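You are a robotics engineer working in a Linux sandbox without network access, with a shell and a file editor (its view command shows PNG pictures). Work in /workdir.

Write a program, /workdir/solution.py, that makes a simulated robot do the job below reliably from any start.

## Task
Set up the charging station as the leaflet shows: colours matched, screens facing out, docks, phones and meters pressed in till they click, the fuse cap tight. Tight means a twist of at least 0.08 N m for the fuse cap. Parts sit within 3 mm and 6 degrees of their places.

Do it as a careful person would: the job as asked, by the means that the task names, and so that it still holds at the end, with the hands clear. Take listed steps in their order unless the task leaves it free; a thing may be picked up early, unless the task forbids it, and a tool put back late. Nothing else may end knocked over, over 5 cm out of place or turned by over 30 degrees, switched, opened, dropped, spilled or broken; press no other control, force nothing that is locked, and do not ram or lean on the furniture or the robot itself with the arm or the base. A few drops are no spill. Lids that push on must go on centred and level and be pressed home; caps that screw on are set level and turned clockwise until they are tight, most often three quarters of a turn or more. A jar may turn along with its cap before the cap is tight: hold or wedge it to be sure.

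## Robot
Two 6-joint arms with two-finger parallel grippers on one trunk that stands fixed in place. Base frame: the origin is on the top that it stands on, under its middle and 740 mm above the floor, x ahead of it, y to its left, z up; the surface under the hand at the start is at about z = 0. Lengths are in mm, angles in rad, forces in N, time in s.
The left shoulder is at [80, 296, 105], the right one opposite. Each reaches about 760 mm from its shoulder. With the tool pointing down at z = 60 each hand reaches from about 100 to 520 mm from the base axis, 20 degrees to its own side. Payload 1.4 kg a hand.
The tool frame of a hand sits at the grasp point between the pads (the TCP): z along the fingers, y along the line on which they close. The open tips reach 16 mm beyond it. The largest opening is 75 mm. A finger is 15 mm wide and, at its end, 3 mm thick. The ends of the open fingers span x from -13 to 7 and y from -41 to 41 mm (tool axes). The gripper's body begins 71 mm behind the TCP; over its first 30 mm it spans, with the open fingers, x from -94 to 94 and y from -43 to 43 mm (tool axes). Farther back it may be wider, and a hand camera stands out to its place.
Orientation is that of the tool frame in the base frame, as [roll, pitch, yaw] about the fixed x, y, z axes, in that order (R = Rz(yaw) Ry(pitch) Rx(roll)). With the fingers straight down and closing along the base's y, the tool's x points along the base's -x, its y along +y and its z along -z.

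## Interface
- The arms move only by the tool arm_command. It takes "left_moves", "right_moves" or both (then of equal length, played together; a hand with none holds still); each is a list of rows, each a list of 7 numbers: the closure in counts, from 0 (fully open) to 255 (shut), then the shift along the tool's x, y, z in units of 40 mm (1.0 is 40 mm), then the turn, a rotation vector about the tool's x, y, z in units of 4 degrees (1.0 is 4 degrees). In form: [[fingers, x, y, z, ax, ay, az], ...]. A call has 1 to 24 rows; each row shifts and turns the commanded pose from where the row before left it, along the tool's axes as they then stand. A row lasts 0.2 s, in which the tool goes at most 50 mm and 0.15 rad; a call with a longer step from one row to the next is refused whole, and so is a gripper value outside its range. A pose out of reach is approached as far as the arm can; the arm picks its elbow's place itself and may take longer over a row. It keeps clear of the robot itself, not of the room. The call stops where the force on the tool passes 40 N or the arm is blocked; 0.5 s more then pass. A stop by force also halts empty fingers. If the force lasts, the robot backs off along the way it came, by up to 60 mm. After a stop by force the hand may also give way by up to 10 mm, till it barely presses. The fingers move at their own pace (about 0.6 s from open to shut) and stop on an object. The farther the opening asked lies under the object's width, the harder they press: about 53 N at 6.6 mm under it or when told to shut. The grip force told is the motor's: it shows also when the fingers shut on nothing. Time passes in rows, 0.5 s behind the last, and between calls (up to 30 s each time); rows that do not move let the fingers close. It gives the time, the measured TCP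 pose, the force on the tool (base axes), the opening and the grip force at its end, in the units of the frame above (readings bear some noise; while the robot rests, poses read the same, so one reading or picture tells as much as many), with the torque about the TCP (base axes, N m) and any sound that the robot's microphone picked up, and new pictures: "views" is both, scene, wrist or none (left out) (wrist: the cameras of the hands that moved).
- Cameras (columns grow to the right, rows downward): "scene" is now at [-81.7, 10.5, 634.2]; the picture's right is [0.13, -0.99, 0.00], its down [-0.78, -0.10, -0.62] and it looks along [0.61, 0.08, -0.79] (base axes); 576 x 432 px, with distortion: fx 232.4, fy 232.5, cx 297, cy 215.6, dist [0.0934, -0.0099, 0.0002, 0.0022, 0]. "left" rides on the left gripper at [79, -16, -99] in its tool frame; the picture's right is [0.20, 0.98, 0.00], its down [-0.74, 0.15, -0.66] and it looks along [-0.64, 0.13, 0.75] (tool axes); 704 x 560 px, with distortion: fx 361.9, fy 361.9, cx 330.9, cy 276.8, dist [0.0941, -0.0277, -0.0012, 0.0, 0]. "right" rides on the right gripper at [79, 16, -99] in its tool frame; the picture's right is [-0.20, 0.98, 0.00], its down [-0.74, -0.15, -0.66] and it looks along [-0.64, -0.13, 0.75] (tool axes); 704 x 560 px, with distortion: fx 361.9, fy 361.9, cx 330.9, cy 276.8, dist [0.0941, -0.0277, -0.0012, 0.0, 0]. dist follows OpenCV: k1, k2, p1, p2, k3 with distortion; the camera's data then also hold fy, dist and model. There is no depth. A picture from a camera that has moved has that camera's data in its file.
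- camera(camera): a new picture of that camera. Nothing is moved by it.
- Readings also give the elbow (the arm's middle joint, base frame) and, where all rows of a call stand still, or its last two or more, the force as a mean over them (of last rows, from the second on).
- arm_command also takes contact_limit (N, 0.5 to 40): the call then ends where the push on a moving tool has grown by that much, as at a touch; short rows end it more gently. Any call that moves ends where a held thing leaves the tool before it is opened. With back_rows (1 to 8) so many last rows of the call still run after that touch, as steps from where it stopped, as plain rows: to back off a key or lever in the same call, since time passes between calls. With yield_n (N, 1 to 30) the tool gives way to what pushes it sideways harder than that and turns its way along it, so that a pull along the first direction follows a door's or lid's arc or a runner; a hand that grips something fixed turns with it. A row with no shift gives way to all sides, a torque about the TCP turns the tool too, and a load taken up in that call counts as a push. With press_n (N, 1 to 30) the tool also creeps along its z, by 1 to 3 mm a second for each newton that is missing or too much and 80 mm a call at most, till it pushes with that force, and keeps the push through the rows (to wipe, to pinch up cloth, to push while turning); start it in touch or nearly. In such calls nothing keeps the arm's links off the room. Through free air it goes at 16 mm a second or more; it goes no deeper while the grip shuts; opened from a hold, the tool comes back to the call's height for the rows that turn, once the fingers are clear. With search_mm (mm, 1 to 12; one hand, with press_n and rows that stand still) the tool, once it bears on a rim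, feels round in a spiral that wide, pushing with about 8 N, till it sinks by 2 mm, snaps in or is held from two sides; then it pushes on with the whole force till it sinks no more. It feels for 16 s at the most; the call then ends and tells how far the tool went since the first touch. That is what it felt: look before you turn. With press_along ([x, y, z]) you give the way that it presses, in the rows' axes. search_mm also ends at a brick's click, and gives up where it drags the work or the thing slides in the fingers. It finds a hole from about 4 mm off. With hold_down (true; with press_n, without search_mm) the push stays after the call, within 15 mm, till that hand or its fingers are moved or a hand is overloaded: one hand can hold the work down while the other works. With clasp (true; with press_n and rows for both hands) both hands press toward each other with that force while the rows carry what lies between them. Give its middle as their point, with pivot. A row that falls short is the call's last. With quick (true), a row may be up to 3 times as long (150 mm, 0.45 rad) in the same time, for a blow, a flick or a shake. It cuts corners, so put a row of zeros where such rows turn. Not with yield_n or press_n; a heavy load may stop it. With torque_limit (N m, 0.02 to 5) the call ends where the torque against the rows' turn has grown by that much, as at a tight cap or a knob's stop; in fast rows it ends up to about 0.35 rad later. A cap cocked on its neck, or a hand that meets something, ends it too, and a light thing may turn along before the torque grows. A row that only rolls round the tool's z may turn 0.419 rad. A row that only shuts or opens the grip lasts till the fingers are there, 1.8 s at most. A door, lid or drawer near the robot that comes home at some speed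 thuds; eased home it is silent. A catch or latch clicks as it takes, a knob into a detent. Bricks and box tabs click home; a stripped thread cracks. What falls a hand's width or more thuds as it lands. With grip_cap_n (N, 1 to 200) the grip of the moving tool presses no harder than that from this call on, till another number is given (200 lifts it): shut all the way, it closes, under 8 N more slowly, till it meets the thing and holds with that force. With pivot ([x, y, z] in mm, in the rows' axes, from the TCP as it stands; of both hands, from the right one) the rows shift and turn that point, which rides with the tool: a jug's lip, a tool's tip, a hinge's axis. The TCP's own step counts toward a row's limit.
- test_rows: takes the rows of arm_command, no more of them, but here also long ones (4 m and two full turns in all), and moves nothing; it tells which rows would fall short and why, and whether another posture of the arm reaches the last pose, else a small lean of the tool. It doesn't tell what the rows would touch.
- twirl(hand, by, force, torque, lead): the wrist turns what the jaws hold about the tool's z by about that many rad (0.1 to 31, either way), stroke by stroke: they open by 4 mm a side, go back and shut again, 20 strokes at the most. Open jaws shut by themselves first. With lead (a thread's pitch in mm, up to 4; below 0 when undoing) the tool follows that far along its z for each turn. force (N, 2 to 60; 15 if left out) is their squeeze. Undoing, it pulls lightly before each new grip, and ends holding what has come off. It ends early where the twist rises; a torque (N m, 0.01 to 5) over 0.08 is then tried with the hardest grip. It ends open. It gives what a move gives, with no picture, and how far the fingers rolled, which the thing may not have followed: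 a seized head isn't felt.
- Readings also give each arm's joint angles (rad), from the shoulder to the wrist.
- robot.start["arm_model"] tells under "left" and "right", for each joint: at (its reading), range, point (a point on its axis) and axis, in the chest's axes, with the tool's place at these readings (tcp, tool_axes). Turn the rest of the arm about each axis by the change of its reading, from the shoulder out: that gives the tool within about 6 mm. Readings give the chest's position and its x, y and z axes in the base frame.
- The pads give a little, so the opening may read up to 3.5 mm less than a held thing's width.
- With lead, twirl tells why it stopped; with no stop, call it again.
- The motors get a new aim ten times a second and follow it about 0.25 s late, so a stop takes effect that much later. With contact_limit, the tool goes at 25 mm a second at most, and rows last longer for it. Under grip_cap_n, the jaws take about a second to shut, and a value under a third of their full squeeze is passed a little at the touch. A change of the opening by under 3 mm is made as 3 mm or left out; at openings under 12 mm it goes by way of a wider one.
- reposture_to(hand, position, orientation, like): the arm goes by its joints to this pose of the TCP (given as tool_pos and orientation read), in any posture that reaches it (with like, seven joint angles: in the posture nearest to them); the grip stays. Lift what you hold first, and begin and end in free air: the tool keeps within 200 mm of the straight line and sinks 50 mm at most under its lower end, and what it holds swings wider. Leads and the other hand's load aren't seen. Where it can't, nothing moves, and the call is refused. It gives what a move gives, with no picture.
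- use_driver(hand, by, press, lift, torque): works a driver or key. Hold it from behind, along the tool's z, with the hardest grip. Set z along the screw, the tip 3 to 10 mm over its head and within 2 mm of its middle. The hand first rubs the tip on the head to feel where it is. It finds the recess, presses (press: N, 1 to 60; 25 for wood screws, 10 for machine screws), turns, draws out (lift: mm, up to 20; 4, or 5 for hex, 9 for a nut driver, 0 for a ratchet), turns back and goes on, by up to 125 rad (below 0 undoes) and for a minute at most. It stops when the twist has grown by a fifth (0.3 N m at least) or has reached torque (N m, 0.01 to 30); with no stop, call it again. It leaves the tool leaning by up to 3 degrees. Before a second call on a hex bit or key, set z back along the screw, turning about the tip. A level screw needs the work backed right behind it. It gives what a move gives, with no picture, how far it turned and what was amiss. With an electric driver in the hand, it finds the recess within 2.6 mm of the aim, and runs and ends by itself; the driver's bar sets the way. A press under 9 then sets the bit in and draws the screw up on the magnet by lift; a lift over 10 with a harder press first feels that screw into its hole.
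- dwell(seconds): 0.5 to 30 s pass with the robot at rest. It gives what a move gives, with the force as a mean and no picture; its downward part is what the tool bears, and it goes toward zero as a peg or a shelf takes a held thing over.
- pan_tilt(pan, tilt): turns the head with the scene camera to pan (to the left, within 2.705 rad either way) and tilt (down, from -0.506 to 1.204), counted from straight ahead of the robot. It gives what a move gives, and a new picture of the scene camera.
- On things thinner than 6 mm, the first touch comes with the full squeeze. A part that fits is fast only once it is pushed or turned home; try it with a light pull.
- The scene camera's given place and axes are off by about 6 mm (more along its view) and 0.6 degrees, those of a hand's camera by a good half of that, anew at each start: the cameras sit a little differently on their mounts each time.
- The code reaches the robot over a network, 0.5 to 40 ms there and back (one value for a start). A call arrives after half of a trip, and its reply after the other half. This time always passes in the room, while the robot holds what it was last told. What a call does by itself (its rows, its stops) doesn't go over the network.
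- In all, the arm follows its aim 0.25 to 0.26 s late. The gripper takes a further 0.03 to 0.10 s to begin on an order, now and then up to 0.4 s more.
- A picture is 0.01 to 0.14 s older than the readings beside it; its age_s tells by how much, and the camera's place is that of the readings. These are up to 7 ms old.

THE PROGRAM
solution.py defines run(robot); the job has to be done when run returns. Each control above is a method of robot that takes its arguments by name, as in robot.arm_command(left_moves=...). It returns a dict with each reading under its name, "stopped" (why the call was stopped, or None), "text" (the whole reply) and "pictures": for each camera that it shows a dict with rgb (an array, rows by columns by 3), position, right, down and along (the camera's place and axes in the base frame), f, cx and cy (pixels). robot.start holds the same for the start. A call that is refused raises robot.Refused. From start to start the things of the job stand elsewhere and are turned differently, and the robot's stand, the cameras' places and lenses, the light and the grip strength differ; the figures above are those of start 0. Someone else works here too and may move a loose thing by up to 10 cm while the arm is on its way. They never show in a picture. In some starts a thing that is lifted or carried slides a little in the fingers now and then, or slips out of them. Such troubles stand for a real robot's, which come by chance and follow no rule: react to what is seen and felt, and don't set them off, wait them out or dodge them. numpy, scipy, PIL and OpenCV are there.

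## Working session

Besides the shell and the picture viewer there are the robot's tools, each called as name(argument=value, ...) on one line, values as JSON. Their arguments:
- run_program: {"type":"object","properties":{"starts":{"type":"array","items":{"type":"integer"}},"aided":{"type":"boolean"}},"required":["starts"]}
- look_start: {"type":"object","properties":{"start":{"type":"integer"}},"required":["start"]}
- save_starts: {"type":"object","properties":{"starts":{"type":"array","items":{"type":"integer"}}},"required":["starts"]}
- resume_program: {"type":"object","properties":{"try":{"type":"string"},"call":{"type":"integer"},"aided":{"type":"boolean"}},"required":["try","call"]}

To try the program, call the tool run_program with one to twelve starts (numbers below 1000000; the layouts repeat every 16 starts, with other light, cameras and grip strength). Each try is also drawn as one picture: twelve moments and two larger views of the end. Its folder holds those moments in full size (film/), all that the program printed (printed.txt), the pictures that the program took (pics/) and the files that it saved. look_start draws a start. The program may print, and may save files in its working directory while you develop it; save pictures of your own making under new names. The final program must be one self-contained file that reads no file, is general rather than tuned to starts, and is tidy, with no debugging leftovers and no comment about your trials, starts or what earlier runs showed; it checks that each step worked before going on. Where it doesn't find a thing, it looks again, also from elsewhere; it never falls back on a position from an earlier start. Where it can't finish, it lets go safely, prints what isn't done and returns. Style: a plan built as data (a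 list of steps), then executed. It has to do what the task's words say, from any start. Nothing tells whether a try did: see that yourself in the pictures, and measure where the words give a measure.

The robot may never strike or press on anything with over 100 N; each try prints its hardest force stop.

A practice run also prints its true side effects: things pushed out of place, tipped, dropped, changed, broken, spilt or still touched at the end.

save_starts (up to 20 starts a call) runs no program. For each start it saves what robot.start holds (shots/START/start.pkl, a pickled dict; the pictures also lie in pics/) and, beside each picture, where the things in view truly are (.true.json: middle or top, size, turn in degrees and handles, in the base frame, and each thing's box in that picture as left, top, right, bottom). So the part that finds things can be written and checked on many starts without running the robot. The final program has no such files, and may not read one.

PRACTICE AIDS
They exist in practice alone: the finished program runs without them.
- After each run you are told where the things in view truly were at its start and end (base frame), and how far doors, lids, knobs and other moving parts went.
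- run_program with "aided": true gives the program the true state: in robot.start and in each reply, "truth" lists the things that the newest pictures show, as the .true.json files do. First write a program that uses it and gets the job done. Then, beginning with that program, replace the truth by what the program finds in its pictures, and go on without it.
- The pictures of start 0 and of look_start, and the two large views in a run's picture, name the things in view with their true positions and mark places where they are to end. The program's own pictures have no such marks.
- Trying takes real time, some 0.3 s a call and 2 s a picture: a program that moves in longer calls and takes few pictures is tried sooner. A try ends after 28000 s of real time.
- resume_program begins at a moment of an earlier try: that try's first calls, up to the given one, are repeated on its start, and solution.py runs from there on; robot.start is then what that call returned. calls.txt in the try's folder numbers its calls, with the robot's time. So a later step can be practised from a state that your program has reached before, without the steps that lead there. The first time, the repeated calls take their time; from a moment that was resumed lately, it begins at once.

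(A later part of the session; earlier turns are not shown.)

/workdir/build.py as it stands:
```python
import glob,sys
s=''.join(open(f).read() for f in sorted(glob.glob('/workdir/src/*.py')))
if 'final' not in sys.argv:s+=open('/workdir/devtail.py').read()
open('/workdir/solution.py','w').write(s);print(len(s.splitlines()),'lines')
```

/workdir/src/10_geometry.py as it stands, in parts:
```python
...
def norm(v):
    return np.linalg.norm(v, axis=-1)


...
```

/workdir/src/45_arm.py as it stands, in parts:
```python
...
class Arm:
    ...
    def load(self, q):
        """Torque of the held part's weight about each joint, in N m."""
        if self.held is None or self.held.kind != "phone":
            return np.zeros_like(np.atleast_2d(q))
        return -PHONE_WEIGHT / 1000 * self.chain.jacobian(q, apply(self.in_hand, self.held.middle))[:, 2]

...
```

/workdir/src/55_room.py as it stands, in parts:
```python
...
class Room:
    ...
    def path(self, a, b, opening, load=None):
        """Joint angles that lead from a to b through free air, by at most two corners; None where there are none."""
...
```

run_program(starts=[100,101,102,103,104,105,106,107,108,109,110,111], aided=false)

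```text
start 100: the program ran to its end; ended at 1141 s after 660 calls; force stops 0; side effects: none; picture: runs/032_start100/film.png
truly, at the start (base frame, mm): back rest middle [422.0, -168.0, 51.0], turned -119.0 degrees; back rest middle [461.0, -189.0, 51.0], turned -119.0 degrees; back rest middle [499.0, -211.0, 51.0], turned -119.0 degrees; back rest middle [538.0, -232.0, 51.0], turned -119.0 degrees; red dock middle [248.0, 97.0, 15.0], turned 163.0 degrees; red phone middle [382.0, 363.0, 70.0], turned -83.0 degrees; plug-in meter middle [277.0, -7.0, 41.0], turned -88.0 degrees; yellow dock middle [618.0, 392.0, 13.0], turned -37.0 degrees; yellow phone middle [485.0, 377.0, 70.0], turned -83.0 degrees; plug-in meter middle [278.0, -55.0, 41.0], turned -88.0 degrees; green phone middle [331.0, 357.0, 70.0], turned -83.0 degrees; plug-in meter middle [280.0, -103.0, 41.0], turned -88.0 degrees; blue dock middle [346.0, -21.0, 15.0], turned 77.0 degrees; blue phone middle [434.0, 370.0, 70.0], turned -83.0 degrees; plug-in meter middle [282.0, -151.0, 41.0], turned -88.0 degrees; fuse cap middle [157.0, -201.0, 10.0], turned 108.0 degrees
truly, at the end (base frame, mm): back rest middle [461.0, 182.0, 59.0], turned -90.0 degrees; back rest middle [459.0, 260.0, 59.0], turned -90.0 degrees; back rest middle [460.0, 104.0, 59.0], turned -90.0 degrees; back rest middle [460.0, 26.0, 59.0], turned -91.0 degrees; red dock middle [440.0, 260.0, 41.0], turned -90.0 degrees; red phone middle [450.0, 260.0, 110.0], turned -90.0 degrees; plug-in meter middle [384.0, 260.0, 57.0], turned -90.0 degrees; yellow dock middle [440.0, 182.0, 41.0], turned -90.0 degrees; yellow phone middle [450.0, 182.0, 110.0], turned -90.0 degrees; plug-in meter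 middle [384.0, 182.0, 57.0], turned -90.0 degrees; green dock middle [440.0, 104.0, 41.0], turned -90.0 degrees; green phone middle [450.0, 104.0, 110.0], turned -90.0 degrees; plug-in meter middle [384.0, 104.0, 57.0], turned -90.0 degrees; blue dock middle [440.0, 26.0, 41.0], turned -90.0 degrees; blue phone middle [450.0, 26.0, 110.0], turned -90.0 degrees; plug-in meter middle [384.0, 26.0, 57.0], turned -89.0 degrees
the hand is caught; trying another way
the hand is caught; trying another way
done

start 101: the program ran to its end; ended at 942 s after 562 calls; force stops 0; side effects: none; picture: runs/032_start101/film.png
truly, at the start (base frame, mm): back rest middle [419.0, -289.0, 51.0], turned -88.0 degrees; back rest middle [463.0, -288.0, 51.0], turned -88.0 degrees; back rest middle [507.0, -286.0, 51.0], turned -88.0 degrees; back rest middle [551.0, -285.0, 51.0], turned -88.0 degrees; red dock middle [157.0, 0.0, 13.0], turned 86.0 degrees; red phone middle [432.0, 302.0, 70.0], turned -92.0 degrees; plug-in meter middle [319.0, -106.0, 41.0], turned -112.0 degrees; yellow dock middle [121.0, 197.0, 13.0], turned 54.0 degrees; yellow phone middle [535.0, 299.0, 70.0], turned -92.0 degrees; plug-in meter middle [301.0, -150.0, 41.0], turned -112.0 degrees; green dock middle [312.0, 180.0, 15.0], turned -134.0 degrees; green phone middle [379.0, 303.0, 70.0], turned -92.0 degrees; plug-in meter middle [282.0, -195.0, 41.0], turned -112.0 degrees; blue dock middle [243.0, 160.0, 15.0], turned -82.0 degrees; blue phone middle [483.0, 300.0, 70.0], turned -92.0 degrees; plug-in meter middle [264.0, -239.0, 41.0], turned -112.0 degrees
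truly, at the end (base frame, mm): back rest middle [459.0, 160.0, 59.0], turned -90.0 degrees; back rest middle [460.0, 82.0, 59.0], turned -90.0 degrees; back rest middle [460.0, 4.0, 59.0], turned -90.0 degrees; back rest middle [460.0, -74.0, 59.0], turned -90.0 degrees; red dock middle [440.0, 160.0, 41.0], turned -90.0 degrees; red phone middle [450.0, 160.0, 110.0], turned -90.0 degrees; plug-in meter middle [384.0, 160.0, 57.0], turned -90.0 degrees; yellow dock middle [440.0, 82.0, 41.0], turned -90.0 degrees; yellow phone middle [450.0, 82.0, 110.0], turned -90.0 degrees; plug-in meter middle [384.0, 82.0, 57.0], turned -90.0 degrees; green dock middle [440.0, 4.0, 41.0], turned -89.0 degrees; green phone middle [450.0, 4.0, 110.0], turned -89.0 degrees; plug-in meter middle [384.0, 4.0, 57.0], turned -89.0 degrees; blue dock middle [440.0, -74.0, 41.0], turned -89.0 degrees; blue phone middle [450.0, -74.0, 110.0], turned -90.0 degrees; plug-in meter middle [384.0, -74.0, 57.0], turned -90.0 degrees
done

start 102: the program ran to its end; ended at 989 s after 588 calls; force stops 0; side effects: none; picture: runs/032_start102/film.png
truly, at the start (base frame, mm): back rest middle [361.0, -229.0, 51.0], turned -76.0 degrees; back rest middle [403.0, -218.0, 51.0], turned -76.0 degrees; back rest middle [446.0, -208.0, 51.0], turned -76.0 degrees; back rest middle [489.0, -198.0, 51.0], turned -76.0 degrees; red dock middle [158.0, 90.0, 13.0], turned -114.0 degrees; red phone middle [334.0, 340.0, 71.0], turned -72.0 degrees; plug-in meter middle [261.0, 0.0, 41.0], turned -95.0 degrees; yellow dock middle [302.0, 131.0, 15.0], turned 38.0 degrees; yellow phone middle [436.0, 369.0, 70.0], turned -71.0 degrees; plug-in meter middle [257.0, -48.0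, 41.0], turned -95.0 degrees; green dock middle [236.0, 166.0, 15.0], turned 109.0 degrees; green phone middle [287.0, 320.0, 70.0], turned -72.0 degrees; plug-in meter middle [252.0, -96.0, 41.0], turned -95.0 degrees; blue dock middle [204.0, 244.0, 15.0], turned 126.0 degrees; blue phone middle [387.0, 353.0, 70.0], turned -73.0 degrees; plug-in meter middle [248.0, -144.0, 41.0], turned -95.0 degrees
truly, at the end (base frame, mm): back rest middle [459.0, 210.0, 59.0], turned -90.0 degrees; back rest middle [460.0, 132.0, 59.0], turned -90.0 degrees; back rest middle [461.0, 54.0, 59.0], turned -90.0 degrees; back rest middle [460.0, -24.0, 59.0], turned -90.0 degrees; red dock middle [440.0, 210.0, 41.0], turned -89.0 degrees; red phone middle [450.0, 210.0, 110.0], turned -89.0 degrees; plug-in meter middle [384.0, 210.0, 57.0], turned -90.0 degrees; yellow dock middle [440.0, 132.0, 41.0], turned -89.0 degrees; yellow phone middle [450.0, 132.0, 110.0], turned -90.0 degrees; plug-in meter middle [384.0, 132.0, 57.0], turned -90.0 degrees; green dock middle [440.0, 54.0, 41.0], turned -90.0 degrees; green phone middle [450.0, 54.0, 110.0], turned -90.0 degrees; plug-in meter middle [384.0, 54.0, 57.0], turned -90.0 degrees; blue dock middle [440.0, -24.0, 41.0], turned -90.0 degrees; blue phone middle [450.0, -24.0, 110.0], turned -90.0 degrees; plug-in meter middle [384.0, -24.0, 57.0], turned -90.0 degrees
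done

start 103: the program ran to its end; ended at 1163 s after 695 calls; force stops 0; side effects: none; picture: runs/032_start103/film.png
truly, at the start (base frame, mm): back rest middle [374.0, -179.0, 51.0], turned -60.0 degrees; back rest middle [413.0, -158.0, 51.0], turned -60.0 degrees; back rest middle [451.0, -136.0, 51.0], turned -60.0 degrees; back rest middle [489.0, -114.0, 51.0], turned -60.0 degrees; red dock middle [345.0, 387.0, 15.0], turned -166.0 degrees; red phone middle [415.0, 499.0, 70.0], turned -86.0 degrees; plug-in meter middle [223.0, 112.0, 41.0], turned -77.0 degrees; yellow dock middle [269.0, 304.0, 15.0], turned -172.0 degrees; yellow phone middle [518.0, 507.0, 70.0], turned -86.0 degrees; plug-in meter middle [234.0, 66.0, 41.0], turned -77.0 degrees; green dock middle [300.0, 191.0, 15.0], turned 137.0 degrees; green phone middle [363.0, 495.0, 70.0], turned -86.0 degrees; plug-in meter middle [245.0, 19.0, 41.0], turned -77.0 degrees; blue dock middle [327.0, 74.0, 15.0], turned 93.0 degrees; blue phone middle [466.0, 503.0, 70.0], turned -86.0 degrees; plug-in meter middle [257.0, -28.0, 41.0], turned -77.0 degrees
truly, at the end (base frame, mm): back rest middle [461.0, 310.0, 59.0], turned -90.0 degrees; back rest middle [460.0, 232.0, 59.0], turned -90.0 degrees; back rest middle [461.0, 154.0, 59.0], turned -90.0 degrees; back rest middle [459.0, 76.0, 59.0], turned -90.0 degrees; red dock middle [440.0, 310.0, 41.0], turned -91.0 degrees; red phone middle [450.0, 310.0, 110.0], turned -90.0 degrees; plug-in meter middle [384.0, 310.0, 57.0], turned -90.0 degrees; yellow dock middle [440.0, 232.0, 41.0], turned -90.0 degrees; yellow phone middle [450.0, 232.0, 110.0], turned -90.0 degrees; plug-in meter middle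 [384.0, 232.0, 57.0], turned -90.0 degrees; green dock middle [440.0, 154.0, 41.0], turned -90.0 degrees; green phone middle [450.0, 154.0, 110.0], turned -90.0 degrees; plug-in meter middle [384.0, 154.0, 57.0], turned -90.0 degrees; blue dock middle [440.0, 76.0, 41.0], turned -89.0 degrees; blue phone middle [450.0, 76.0, 110.0], turned -89.0 degrees; plug-in meter middle [384.0, 76.0, 57.0], turned -90.0 degrees
done

start 104: the program ran to its end; ended at 1017 s after 608 calls; force stops 0; side effects: none; picture: runs/032_start104/film.png
truly, at the start (base frame, mm): back rest middle [354.0, -257.0, 51.0], turned -94.0 degrees; back rest middle [398.0, -260.0, 51.0], turned -94.0 degrees; back rest middle [441.0, -263.0, 51.0], turned -94.0 degrees; back rest middle [485.0, -266.0, 51.0], turned -94.0 degrees; red dock middle [486.0, -163.0, 15.0], turned -179.0 degrees; red phone middle [392.0, 394.0, 70.0], turned -63.0 degrees; plug-in meter middle [216.0, -46.0, 41.0], turned -69.0 degrees; yellow dock middle [245.0, 152.0, 15.0], turned 177.0 degrees; yellow phone middle [484.0, 442.0, 70.0], turned -63.0 degrees; plug-in meter middle [233.0, -91.0, 41.0], turned -69.0 degrees; green dock middle [266.0, 298.0, 15.0], turned 103.0 degrees; green phone middle [345.0, 371.0, 70.0], turned -63.0 degrees; plug-in meter middle [250.0, -135.0, 41.0], turned -69.0 degrees; blue dock middle [230.0, 367.0, 15.0], turned 177.0 degrees; blue phone middle [438.0, 418.0, 70.0], turned -63.0 degrees; plug-in meter middle [268.0, -180.0, 41.0], turned -69.0 degrees
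truly, at the end (base frame, mm): back rest middle [409.0, 210.0, 59.0], turned -90.0 degrees; back rest middle [411.0, 132.0, 59.0], turned -90.0 degrees; back rest middle [411.0, 54.0, 59.0], turned -90.0 degrees; back rest middle [409.0, -24.0, 59.0], turned -90.0 degrees; red dock middle [390.0, 210.0, 41.0], turned -89.0 degrees; red phone middle [400.0, 210.0, 110.0], turned -90.0 degrees; plug-in meter middle [334.0, 210.0, 57.0], turned -90.0 degrees; yellow dock middle [390.0, 132.0, 41.0], turned -90.0 degrees; yellow phone middle [400.0, 132.0, 110.0], turned -90.0 degrees; plug-in meter middle [334.0, 132.0, 57.0], turned -89.0 degrees; green dock middle [390.0, 54.0, 41.0], turned -90.0 degrees; green phone middle [400.0, 54.0, 110.0], turned -90.0 degrees; plug-in meter middle [334.0, 54.0, 57.0], turned -90.0 degrees; blue dock middle [390.0, -24.0, 41.0], turned -90.0 degrees; blue phone middle [400.0, -24.0, 110.0], turned -90.0 degrees; plug-in meter middle [334.0, -24.0, 57.0], turned -90.0 degrees
done

start 105: the program ran to its end; ended at 954 s after 552 calls; force stops 0; side effects: none; picture: runs/032_start105/film.png
truly, at the start (base frame, mm): back rest middle [421.0, -314.0, 50.0], turned -88.0 degrees; back rest middle [468.0, -312.0, 51.0], turned -88.0 degrees; back rest middle [512.0, -310.0, 51.0], turned -88.0 degrees; back rest middle [556.0, -309.0, 51.0], turned -88.0 degrees; fuse middle [287.0, -314.0, 24.0], turned -74.0 degrees; red dock middle [368.0, 201.0, 15.0], turned -136.0 degrees; red phone middle [377.0, 307.0, 70.0], turned -75.0 degrees; plug-in meter middle [236.0, -129.0, 41.0], turned -74.0 degrees; yellow dock middle [264.0, 167.0, 15.0], turned 27.0 degrees; yellow phone middle [477.0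, 334.0, 70.0], turned -75.0 degrees; plug-in meter middle [248.0, -175.0, 41.0], turned -74.0 degrees; green dock middle [89.0, 77.0, 13.0], turned 109.0 degrees; green phone middle [326.0, 294.0, 70.0], turned -75.0 degrees; plug-in meter middle [261.0, -221.0, 41.0], turned -74.0 degrees; blue dock middle [308.0, 42.0, 15.0], turned 159.0 degrees; blue phone middle [427.0, 320.0, 70.0], turned -75.0 degrees
truly, at the end (base frame, mm): back rest middle [460.0, 32.0, 59.0], turned -91.0 degrees; back rest middle [460.0, 110.0, 59.0], turned -90.0 degrees; back rest middle [460.0, -46.0, 59.0], turned -90.0 degrees; back rest middle [461.0, -124.0, 59.0], turned -90.0 degrees; red dock middle [440.0, 110.0, 41.0], turned -90.0 degrees; red phone middle [450.0, 110.0, 110.0], turned -90.0 degrees; plug-in meter middle [384.0, 110.0, 57.0], turned -89.0 degrees; yellow dock middle [440.0, 32.0, 41.0], turned -90.0 degrees; yellow phone middle [450.0, 32.0, 110.0], turned -90.0 degrees; plug-in meter middle [384.0, 32.0, 57.0], turned -89.0 degrees; green dock middle [440.0, -46.0, 41.0], turned -90.0 degrees; green phone middle [450.0, -46.0, 110.0], turned -90.0 degrees; plug-in meter middle [384.0, -124.0, 57.0], turned -90.0 degrees; blue dock middle [440.0, -124.0, 41.0], turned -90.0 degrees; blue phone middle [450.0, -124.0, 110.0], turned -91.0 degrees; plug-in meter middle [384.0, -46.0, 57.0], turned -90.0 degrees
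done

start 106: the program ran to its end; ended at 1009 s after 588 calls; force stops 0; side effects: none; picture: runs/032_start106/film.png
truly, at the start (base frame, mm): back rest middle [459.0, -368.0, 51.0], turned -58.0 degrees; back rest middle [496.0, -345.0, 51.0], turned -58.0 degrees; back rest middle [534.0, -321.0, 51.0], turned -58.0 degrees; back rest middle [571.0, -298.0, 51.0], turned -58.0 degrees; fuse middle [341.0, -269.0, 24.0], turned -63.0 degrees; red dock middle [264.0, 41.0, 15.0], turned -91.0 degrees; red phone middle [332.0, 294.0, 70.0], turned -98.0 degrees; plug-in meter middle [255.0, -98.0, 41.0], turned -63.0 degrees; yellow dock middle [324.0, 40.0, 15.0], turned -9.0 degrees; yellow phone middle [431.0, 280.0, 70.0], turned -98.0 degrees; plug-in meter middle [276.0, -141.0, 41.0], turned -63.0 degrees; green dock middle [216.0, -357.0, 15.0], turned -101.0 degrees; green phone middle [282.0, 301.0, 70.0], turned -98.0 degrees; plug-in meter middle [298.0, -184.0, 41.0], turned -63.0 degrees; blue dock middle [281.0, 175.0, 15.0], turned -120.0 degrees; blue phone middle [384.0, 287.0, 70.0], turned -98.0 degrees
truly, at the end (base frame, mm): back rest middle [461.0, 110.0, 59.0], turned -90.0 degrees; back rest middle [461.0, 32.0, 59.0], turned -90.0 degrees; back rest middle [461.0, -46.0, 59.0], turned -90.0 degrees; back rest middle [460.0, -124.0, 59.0], turned -90.0 degrees; red dock middle [440.0, 110.0, 41.0], turned -90.0 degrees; red phone middle [450.0, 110.0, 110.0], turned -90.0 degrees; plug-in meter middle [384.0, -46.0, 57.0], turned -90.0 degrees; yellow dock middle [440.0, 32.0, 41.0], turned -90.0 degrees; yellow phone middle [450.0, 32.0, 110.0], turned -90.0 degrees; plug-in meter middle [384.0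, -124.0, 57.0], turned -90.0 degrees; green dock middle [440.0, -46.0, 41.0], turned -89.0 degrees; green phone middle [450.0, -46.0, 110.0], turned -90.0 degrees; plug-in meter middle [384.0, 110.0, 57.0], turned -90.0 degrees; blue dock middle [440.0, -124.0, 41.0], turned -90.0 degrees; blue phone middle [450.0, -124.0, 110.0], turned -90.0 degrees; plug-in meter middle [384.0, 32.0, 57.0], turned -89.0 degrees
the blue dock: the blue dock was not where it had been
done

start 107: the program ran to its end; ended at 982 s after 572 calls; force stops 0; side effects: none; picture: runs/032_start107/film.png
truly, at the start (base frame, mm): back rest middle [410.0, -258.0, 51.0], turned -80.0 degrees; back rest middle [453.0, -250.0, 51.0], turned -80.0 degrees; back rest middle [497.0, -242.0, 51.0], turned -80.0 degrees; back rest middle [540.0, -235.0, 51.0], turned -80.0 degrees; red dock middle [379.0, -150.0, 15.0], turned 93.0 degrees; red phone middle [428.0, 400.0, 70.0], turned -86.0 degrees; plug-in meter middle [272.0, -61.0, 41.0], turned -83.0 degrees; yellow dock middle [138.0, 1.0, 13.0], turned -64.0 degrees; yellow phone middle [532.0, 406.0, 70.0], turned -86.0 degrees; plug-in meter middle [277.0, -109.0, 41.0], turned -83.0 degrees; green dock middle [321.0, 225.0, 15.0], turned 175.0 degrees; green phone middle [376.0, 396.0, 70.0], turned -86.0 degrees; plug-in meter middle [283.0, -156.0, 41.0], turned -83.0 degrees; blue dock middle [272.0, 103.0, 15.0], turned 131.0 degrees; blue phone middle [480.0, 403.0, 70.0], turned -86.0 degrees; plug-in meter middle [289.0, -204.0, 41.0], turned -83.0 degrees
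truly, at the end (base frame, mm): back rest middle [460.0, 210.0, 59.0], turned -90.0 degrees; back rest middle [460.0, 132.0, 59.0], turned -90.0 degrees; back rest middle [459.0, 54.0, 59.0], turned -90.0 degrees; back rest middle [460.0, -24.0, 59.0], turned -90.0 degrees; red dock middle [440.0, 210.0, 41.0], turned -90.0 degrees; red phone middle [450.0, 210.0, 110.0], turned -90.0 degrees; plug-in meter middle [384.0, 210.0, 57.0], turned -90.0 degrees; yellow dock middle [440.0, 132.0, 41.0], turned -90.0 degrees; yellow phone middle [450.0, 132.0, 110.0], turned -90.0 degrees; plug-in meter middle [384.0, 132.0, 57.0], turned -90.0 degrees; green dock middle [440.0, 54.0, 41.0], turned -90.0 degrees; green phone middle [450.0, 54.0, 110.0], turned -90.0 degrees; plug-in meter middle [384.0, 54.0, 57.0], turned -90.0 degrees; blue dock middle [440.0, -24.0, 41.0], turned -90.0 degrees; blue phone middle [450.0, -24.0, 110.0], turned -90.0 degrees; plug-in meter middle [384.0, -24.0, 57.0], turned -90.0 degrees
done

start 108: the program ran to its end; ended at 1017 s after 599 calls; force stops 0; side effects: none; picture: runs/032_start108/film.png
truly, at the start (base frame, mm): back rest middle [409.0, -231.0, 51.0], turned -102.0 degrees; back rest middle [452.0, -239.0, 51.0], turned -102.0 degrees; back rest middle [495.0, -248.0, 51.0], turned -102.0 degrees; back rest middle [538.0, -257.0, 51.0], turned -102.0 degrees; red dock middle [509.0, -72.0, 15.0], turned -76.0 degrees; red phone middle [367.0, 367.0, 70.0], turned -83.0 degrees; plug-in meter middle [255.0, 23.0, 41.0], turned -84.0 degrees; yellow dock middle [243.0, 264.0, 15.0], turned 126.0 degrees; yellow phone middle [470.0, 380.0, 70.0], turned -83.0 degrees; plug-in meter middle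 [261.0, -25.0, 41.0], turned -84.0 degrees; green dock middle [113.0, -2.0, 13.0], turned 135.0 degrees; green phone middle [315.0, 360.0, 70.0], turned -83.0 degrees; plug-in meter middle [266.0, -72.0, 41.0], turned -84.0 degrees; blue dock middle [199.0, 177.0, 14.0], turned 50.0 degrees; blue phone middle [418.0, 373.0, 70.0], turned -83.0 degrees; plug-in meter middle [271.0, -120.0, 41.0], turned -84.0 degrees
truly, at the end (base frame, mm): back rest middle [460.0, 210.0, 59.0], turned -90.0 degrees; back rest middle [460.0, 132.0, 59.0], turned -90.0 degrees; back rest middle [460.0, 54.0, 59.0], turned -90.0 degrees; back rest middle [460.0, -24.0, 59.0], turned -90.0 degrees; red dock middle [440.0, 210.0, 41.0], turned -90.0 degrees; red phone middle [450.0, 210.0, 110.0], turned -90.0 degrees; plug-in meter middle [384.0, 210.0, 57.0], turned -90.0 degrees; yellow dock middle [440.0, 132.0, 41.0], turned -89.0 degrees; yellow phone middle [450.0, 132.0, 110.0], turned -90.0 degrees; plug-in meter middle [384.0, 132.0, 57.0], turned -91.0 degrees; green dock middle [440.0, 54.0, 41.0], turned -90.0 degrees; green phone middle [450.0, 54.0, 110.0], turned -90.0 degrees; plug-in meter middle [384.0, 54.0, 57.0], turned -91.0 degrees; blue dock middle [440.0, -24.0, 41.0], turned -89.0 degrees; blue phone middle [450.0, -24.0, 110.0], turned -90.0 degrees; plug-in meter middle [384.0, -24.0, 57.0], turned -90.0 degrees
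done

start 109: the program ran to its end; ended at 933 s after 552 calls; force stops 0; side effects: none; picture: runs/032_start109/film.png
truly, at the start (base frame, mm): back rest middle [364.0, -305.0, 51.0], turned -127.0 degrees; back rest middle [399.0, -331.0, 51.0], turned -127.0 degrees; back rest middle [434.0, -358.0, 51.0], turned -127.0 degrees; back rest middle [469.0, -384.0, 51.0], turned -127.0 degrees; red dock middle [299.0, 123.0, 15.0], turned 163.0 degrees; red phone middle [464.0, 253.0, 70.0], turned -84.0 degrees; plug-in meter middle [281.0, -100.0, 41.0], turned -97.0 degrees; yellow dock middle [366.0, 370.0, 15.0], turned 7.0 degrees; yellow phone middle [567.0, 265.0, 70.0], turned -83.0 degrees; plug-in meter middle [275.0, -148.0, 41.0], turned -97.0 degrees; green dock middle [171.0, -85.0, 13.0], turned 26.0 degrees; green phone middle [407.0, 247.0, 70.0], turned -84.0 degrees; plug-in meter middle [270.0, -196.0, 41.0], turned -97.0 degrees; blue dock middle [264.0, -41.0, 15.0], turned 29.0 degrees; blue phone middle [515.0, 259.0, 70.0], turned -83.0 degrees; plug-in meter middle [264.0, -243.0, 41.0], turned -97.0 degrees
truly, at the end (base frame, mm): back rest middle [460.0, 32.0, 59.0], turned -90.0 degrees; back rest middle [460.0, -46.0, 59.0], turned -90.0 degrees; back rest middle [460.0, 110.0, 59.0], turned -90.0 degrees; back rest middle [460.0, -124.0, 59.0], turned -90.0 degrees; red dock middle [440.0, 110.0, 41.0], turned -90.0 degrees; red phone middle [450.0, 110.0, 110.0], turned -89.0 degrees; plug-in meter middle [384.0, 110.0, 57.0], turned -90.0 degrees; yellow dock middle [440.0, 32.0, 41.0], turned -90.0 degrees; yellow phone middle [450.0, 32.0, 110.0], turned -89.0 degrees; plug-in meter middle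 [384.0, 32.0, 57.0], turned -89.0 degrees; green dock middle [440.0, -46.0, 41.0], turned -90.0 degrees; green phone middle [450.0, -46.0, 110.0], turned -89.0 degrees; plug-in meter middle [384.0, -46.0, 57.0], turned -89.0 degrees; blue dock middle [440.0, -124.0, 41.0], turned -90.0 degrees; blue phone middle [450.0, -124.0, 110.0], turned -90.0 degrees; plug-in meter middle [384.0, -124.0, 57.0], turned -90.0 degrees
done

start 110: the program ran to its end; ended at 1076 s after 625 calls; force stops 0; side effects: none; picture: runs/032_start110/film.png
truly, at the start (base frame, mm): back rest middle [436.0, -155.0, 51.0], turned -64.0 degrees; back rest middle [476.0, -136.0, 51.0], turned -64.0 degrees; back rest middle [515.0, -116.0, 51.0], turned -64.0 degrees; back rest middle [555.0, -97.0, 51.0], turned -64.0 degrees; red dock middle [308.0, 533.0, 15.0], turned -25.0 degrees; red phone middle [459.0, 454.0, 70.0], turned -84.0 degrees; plug-in meter middle [264.0, 104.0, 41.0], turned -78.0 degrees; yellow dock middle [154.0, 453.0, 13.0], turned 73.0 degrees; yellow phone middle [562.0, 465.0, 70.0], turned -84.0 degrees; plug-in meter middle [274.0, 57.0, 41.0], turned -78.0 degrees; green dock middle [191.0, 24.0, 13.0], turned -52.0 degrees; green phone middle [407.0, 449.0, 70.0], turned -84.0 degrees; plug-in meter middle [284.0, 10.0, 41.0], turned -78.0 degrees; blue dock middle [256.0, 260.0, 15.0], turned -56.0 degrees; blue phone middle [510.0, 460.0, 70.0], turned -84.0 degrees; plug-in meter middle [293.0, -37.0, 41.0], turned -78.0 degrees
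truly, at the end (base frame, mm): back rest middle [459.0, 310.0, 59.0], turned -90.0 degrees; back rest middle [459.0, 232.0, 59.0], turned -90.0 degrees; back rest middle [460.0, 154.0, 59.0], turned -90.0 degrees; back rest middle [460.0, 76.0, 59.0], turned -90.0 degrees; red dock middle [440.0, 310.0, 41.0], turned -90.0 degrees; red phone middle [450.0, 310.0, 110.0], turned -90.0 degrees; plug-in meter middle [384.0, 310.0, 57.0], turned -90.0 degrees; yellow dock middle [440.0, 232.0, 41.0], turned -90.0 degrees; yellow phone middle [450.0, 232.0, 110.0], turned -90.0 degrees; plug-in meter middle [384.0, 232.0, 57.0], turned -90.0 degrees; green dock middle [440.0, 154.0, 41.0], turned -90.0 degrees; green phone middle [450.0, 154.0, 110.0], turned -90.0 degrees; plug-in meter middle [384.0, 154.0, 57.0], turned -90.0 degrees; blue dock middle [440.0, 76.0, 41.0], turned -89.0 degrees; blue phone middle [450.0, 76.0, 110.0], turned -90.0 degrees; plug-in meter middle [384.0, 76.0, 57.0], turned -90.0 degrees
the yellow dock: the yellow dock has moved
done

start 111: the simulator could not run this start; take another
```

```bash
cd /workdir; ls runs/032_start100 runs/032_start100/film; ls runs/032_start100/pics | tail -3; head -c 1500 runs/032_start100/calls.txt; echo; grep -c . runs/032_start100/calls.txt; grep -n "torque" runs/032_start100/calls.txt | cut -c1-300 | tail -5
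```

```text
runs/032_start100:
calls.txt
film
film.png
pics
printed.txt
solution.py

runs/032_start100/film:
00_0s.png
01_32s.png
02_80s.png
03_117s.png
04_170s.png
05_272s.png
06_379s.png
07_586s.png
08_688s.png
09_809s.png
10_997s.png
11_1141s.png
712_right.png
715_right.json
715_right.png
1 3.2 s arm_command
2 6.4 s arm_command
3 7.5 s pan_tilt
4 12.8 s reposture_to
5 15.4 s arm_command
6 20.2 s reposture_to
7 23.2 s arm_command
8 24.1 s reposture_to
9 26.9 s arm_command
10 27.7 s reposture_to
11 31.2 s arm_command
12 32.2 s reposture_to
13 35.0 s arm_command
14 36.1 s reposture_to
15 40.0 s arm_command
16 41.8 s arm_command
17 42.8 s arm_command
18 43.8 s arm_command
19 45.5 s arm_command
20 46.4 s reposture_to
21 49.3 s arm_command
22 50.2 s reposture_to
23 51.1 s arm_command
24 52.3 s arm_command
25 53.4 s arm_command
26 54.9 s arm_command
27 58.4 s arm_command
28 60.4 s arm_command
29 61.2 s reposture_to
30 62.1 s arm_command
31 63.5 s arm_command
32 64.5 s reposture_to
33 68.3 s arm_command
34 69.0 s reposture_to
35 74.0 s arm_command
36 75.1 s reposture_to
37 80.3 s arm_command
38 81.0 s reposture_to
39 84.0 s arm_command
40 85.0 s reposture_to
41 87.4 s arm_command
42 89.0 s arm_command
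43 90.2 s arm_command
44 91.1 s arm_command
45 92.3 s arm_command
46 93.5 s arm_command
47 94.3 s reposture_to
48 98.3 s arm_command
49 99.2 s reposture_to
50 100.3 s arm_command
51 101.5 s arm_command
52 102.5 s arm_command
53 103.5 s arm_command
54 105.0 s arm_command
55 108.4 s arm_command
56 110.9 s arm_command
57 111.7 s reposture_to
58 113.0 s arm_command
59 113.8 s reposture_to
60 117.0 s arm_command
61 118.1 s arm_command
62 119.2 s arm_command
63 120.1 s arm_command
64 121.1 s arm_command
65 122.6 s arm_command
66 126.0 s arm_command
67 128.5 s arm_command
68 12
660
```

View /workdir/runs/032_start100/film.png

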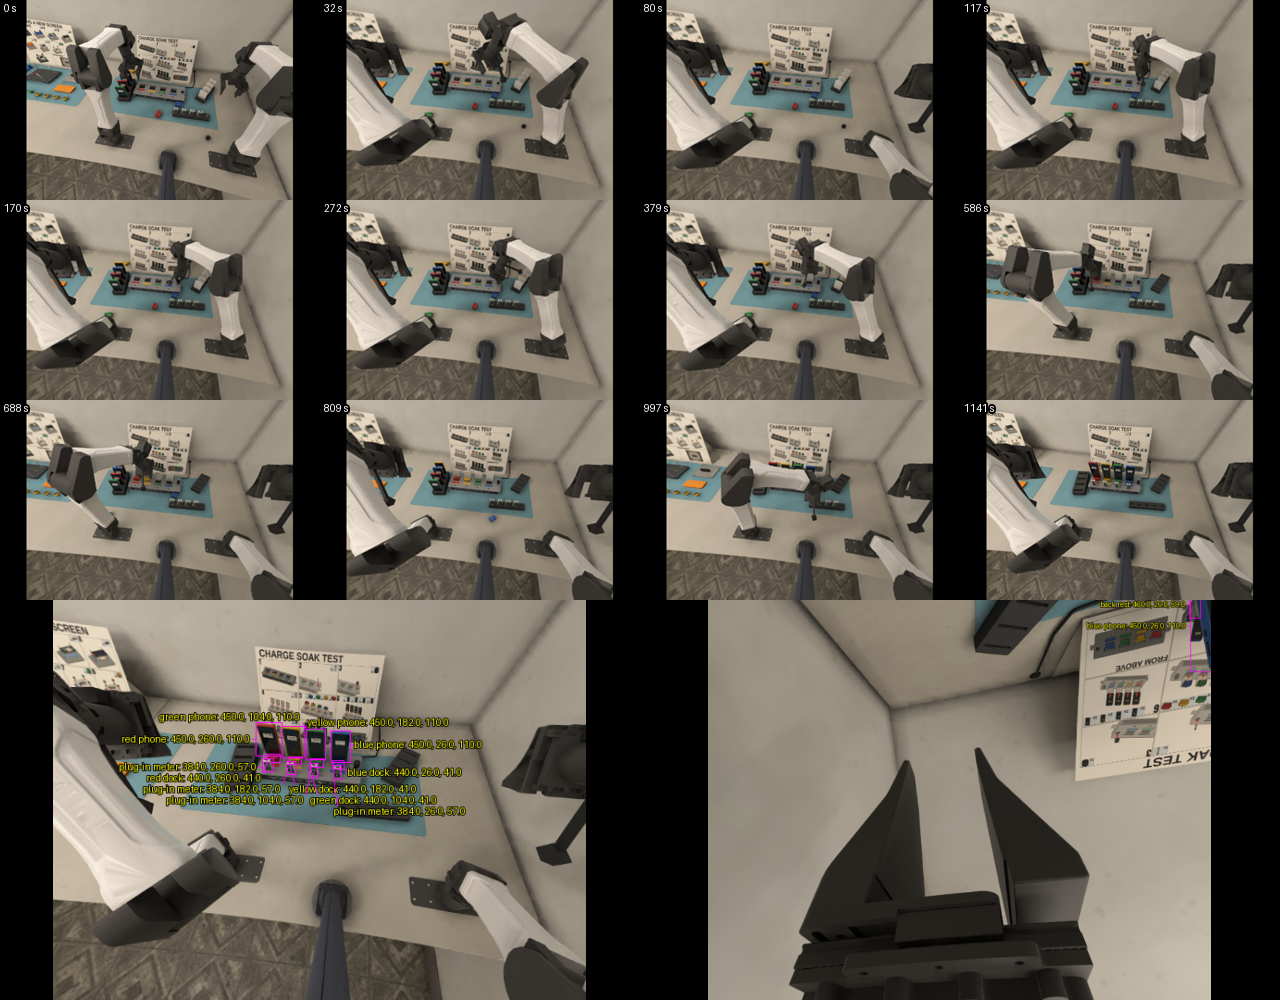

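```bash
cd /workdir; cat runs/032_start100/pics/715_right.json | head -c 600; echo; cat > capcheck.py <<'E'
"""montage: the cap in a late wrist picture of each run. usage: capcheck.py RUN start:x:yblue ..."""
import sys,glob,json,cv2,numpy as np,os
run=sys.argv[1];tiles=[]
for a in sys.argv[2:]:
    s,x,y=map(int,a.split(':'));P=np.array([x,y-64,50.]);best=None
    fs=sorted(glob.glob(f'runs/{run}_start{s}/pics/*_right.json')+glob.glob(f'runs/{run}_start{s}/pics/*_left.json'),key=lambda f:int(os.path.basename(f).split('_')[0]))
    for k,f in enumerate(fs):
        if k<0.42*len(fs):continue
        c=json.load(open(f));Q=np.array([c['right'],c['down'],c['along']])@(P-c['position'])
        if Q[2]<50:continue
        u,v=Q[:2]/Q[2]*c['f']+(c['cx'],c['cy'])
        if 70<u<634 and 60<v<330:
            cost=np.linalg.norm(Q)+abs(c['position'][2]-50)*1.0+ (60 if abs(u-c['cx']+40)<90 else 0)
            if best is None or cost<best[0]:best=(cost,f,u,v)
    _,f,u,v=best;im=cv2.imread(f[:-5]+'.png');im=cv2.copyMakeBorder(im,90,90,90,90,0);u,v=int(u),int(v)
    t=cv2.resize(im[v:v+180,u:u+180][::-1,::-1],(300,300),interpolation=cv2.INTER_CUBIC)
    cv2.putText(t,f'{s} {os.path.basename(f)[:-5]}',(4,18),0,.55,(0,255,255),2);tiles.append(t)
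while len(tiles)%4:tiles.append(0*tiles[0])
cv2.imwrite('v/a.png',np.vstack([np.hstack(tiles[i:i+4]) for i in range(0,len(tiles),4)]))
E
python capcheck.py 032 100:440:26 101:440:-74 102:440:-24 103:440:76 104:390:-24 105:440:-124 106:440:-124 107:440:-24 108:440:-24 109:440:-124 110:440:76
```

```text
{"position": [257.6, 32.5, 151.7], "right": [0.1141, 0.9902, 0.0812], "down": [0.2076, -0.1037, 0.9727], "along": [0.9715, -0.0941, -0.2174], "f": 361.9, "cx": 330.9, "cy": 276.8, "fy": 361.9, "dist": [0.0941, -0.0277, -0.0012, 0.0, 0], "model": "radial", "age_s": 0.027}
```

View /workdir/v/a.png

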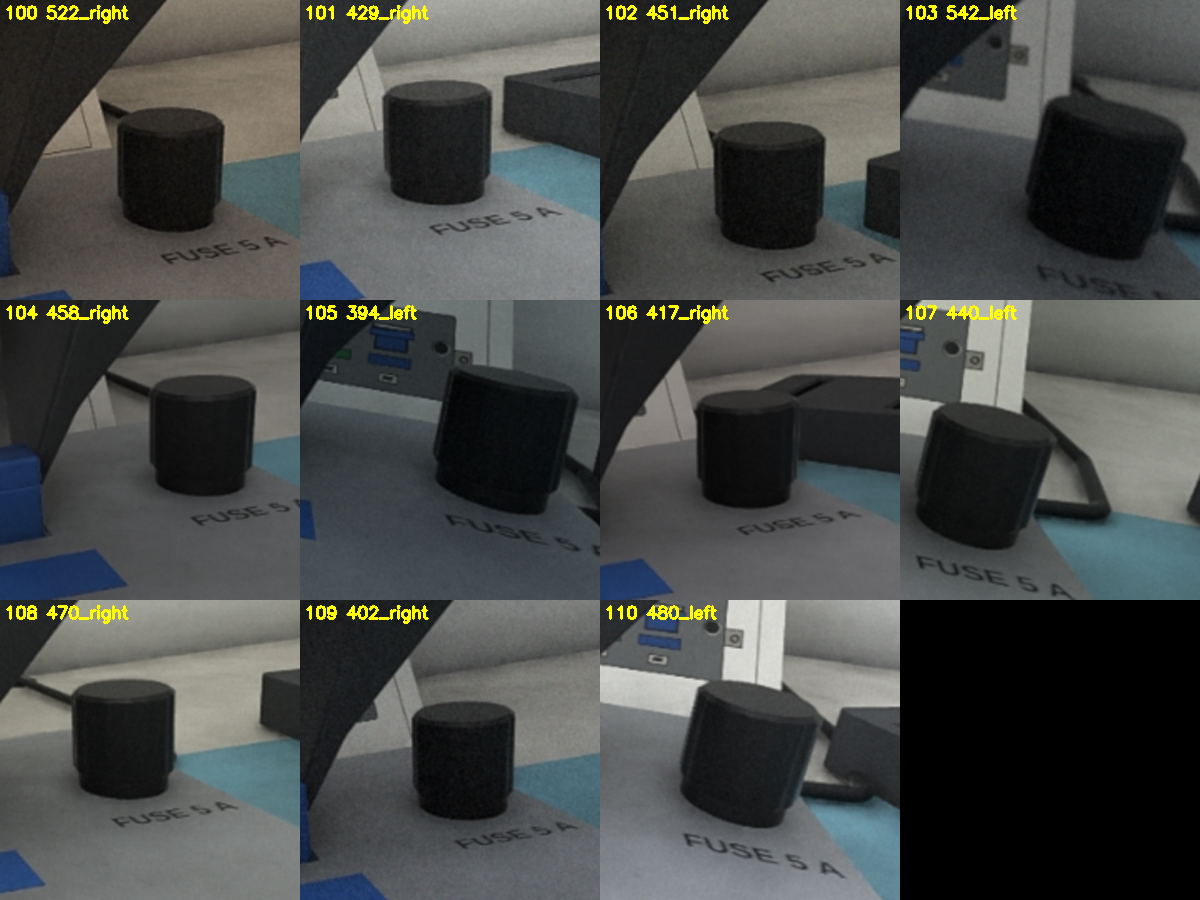

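```bash
cd /workdir
python build.py; df -h /workdir | tail -1; du -sh runs
```

```text
2515 lines
/dev/vda        252G   25G   57G  30% /
23G	runs
```

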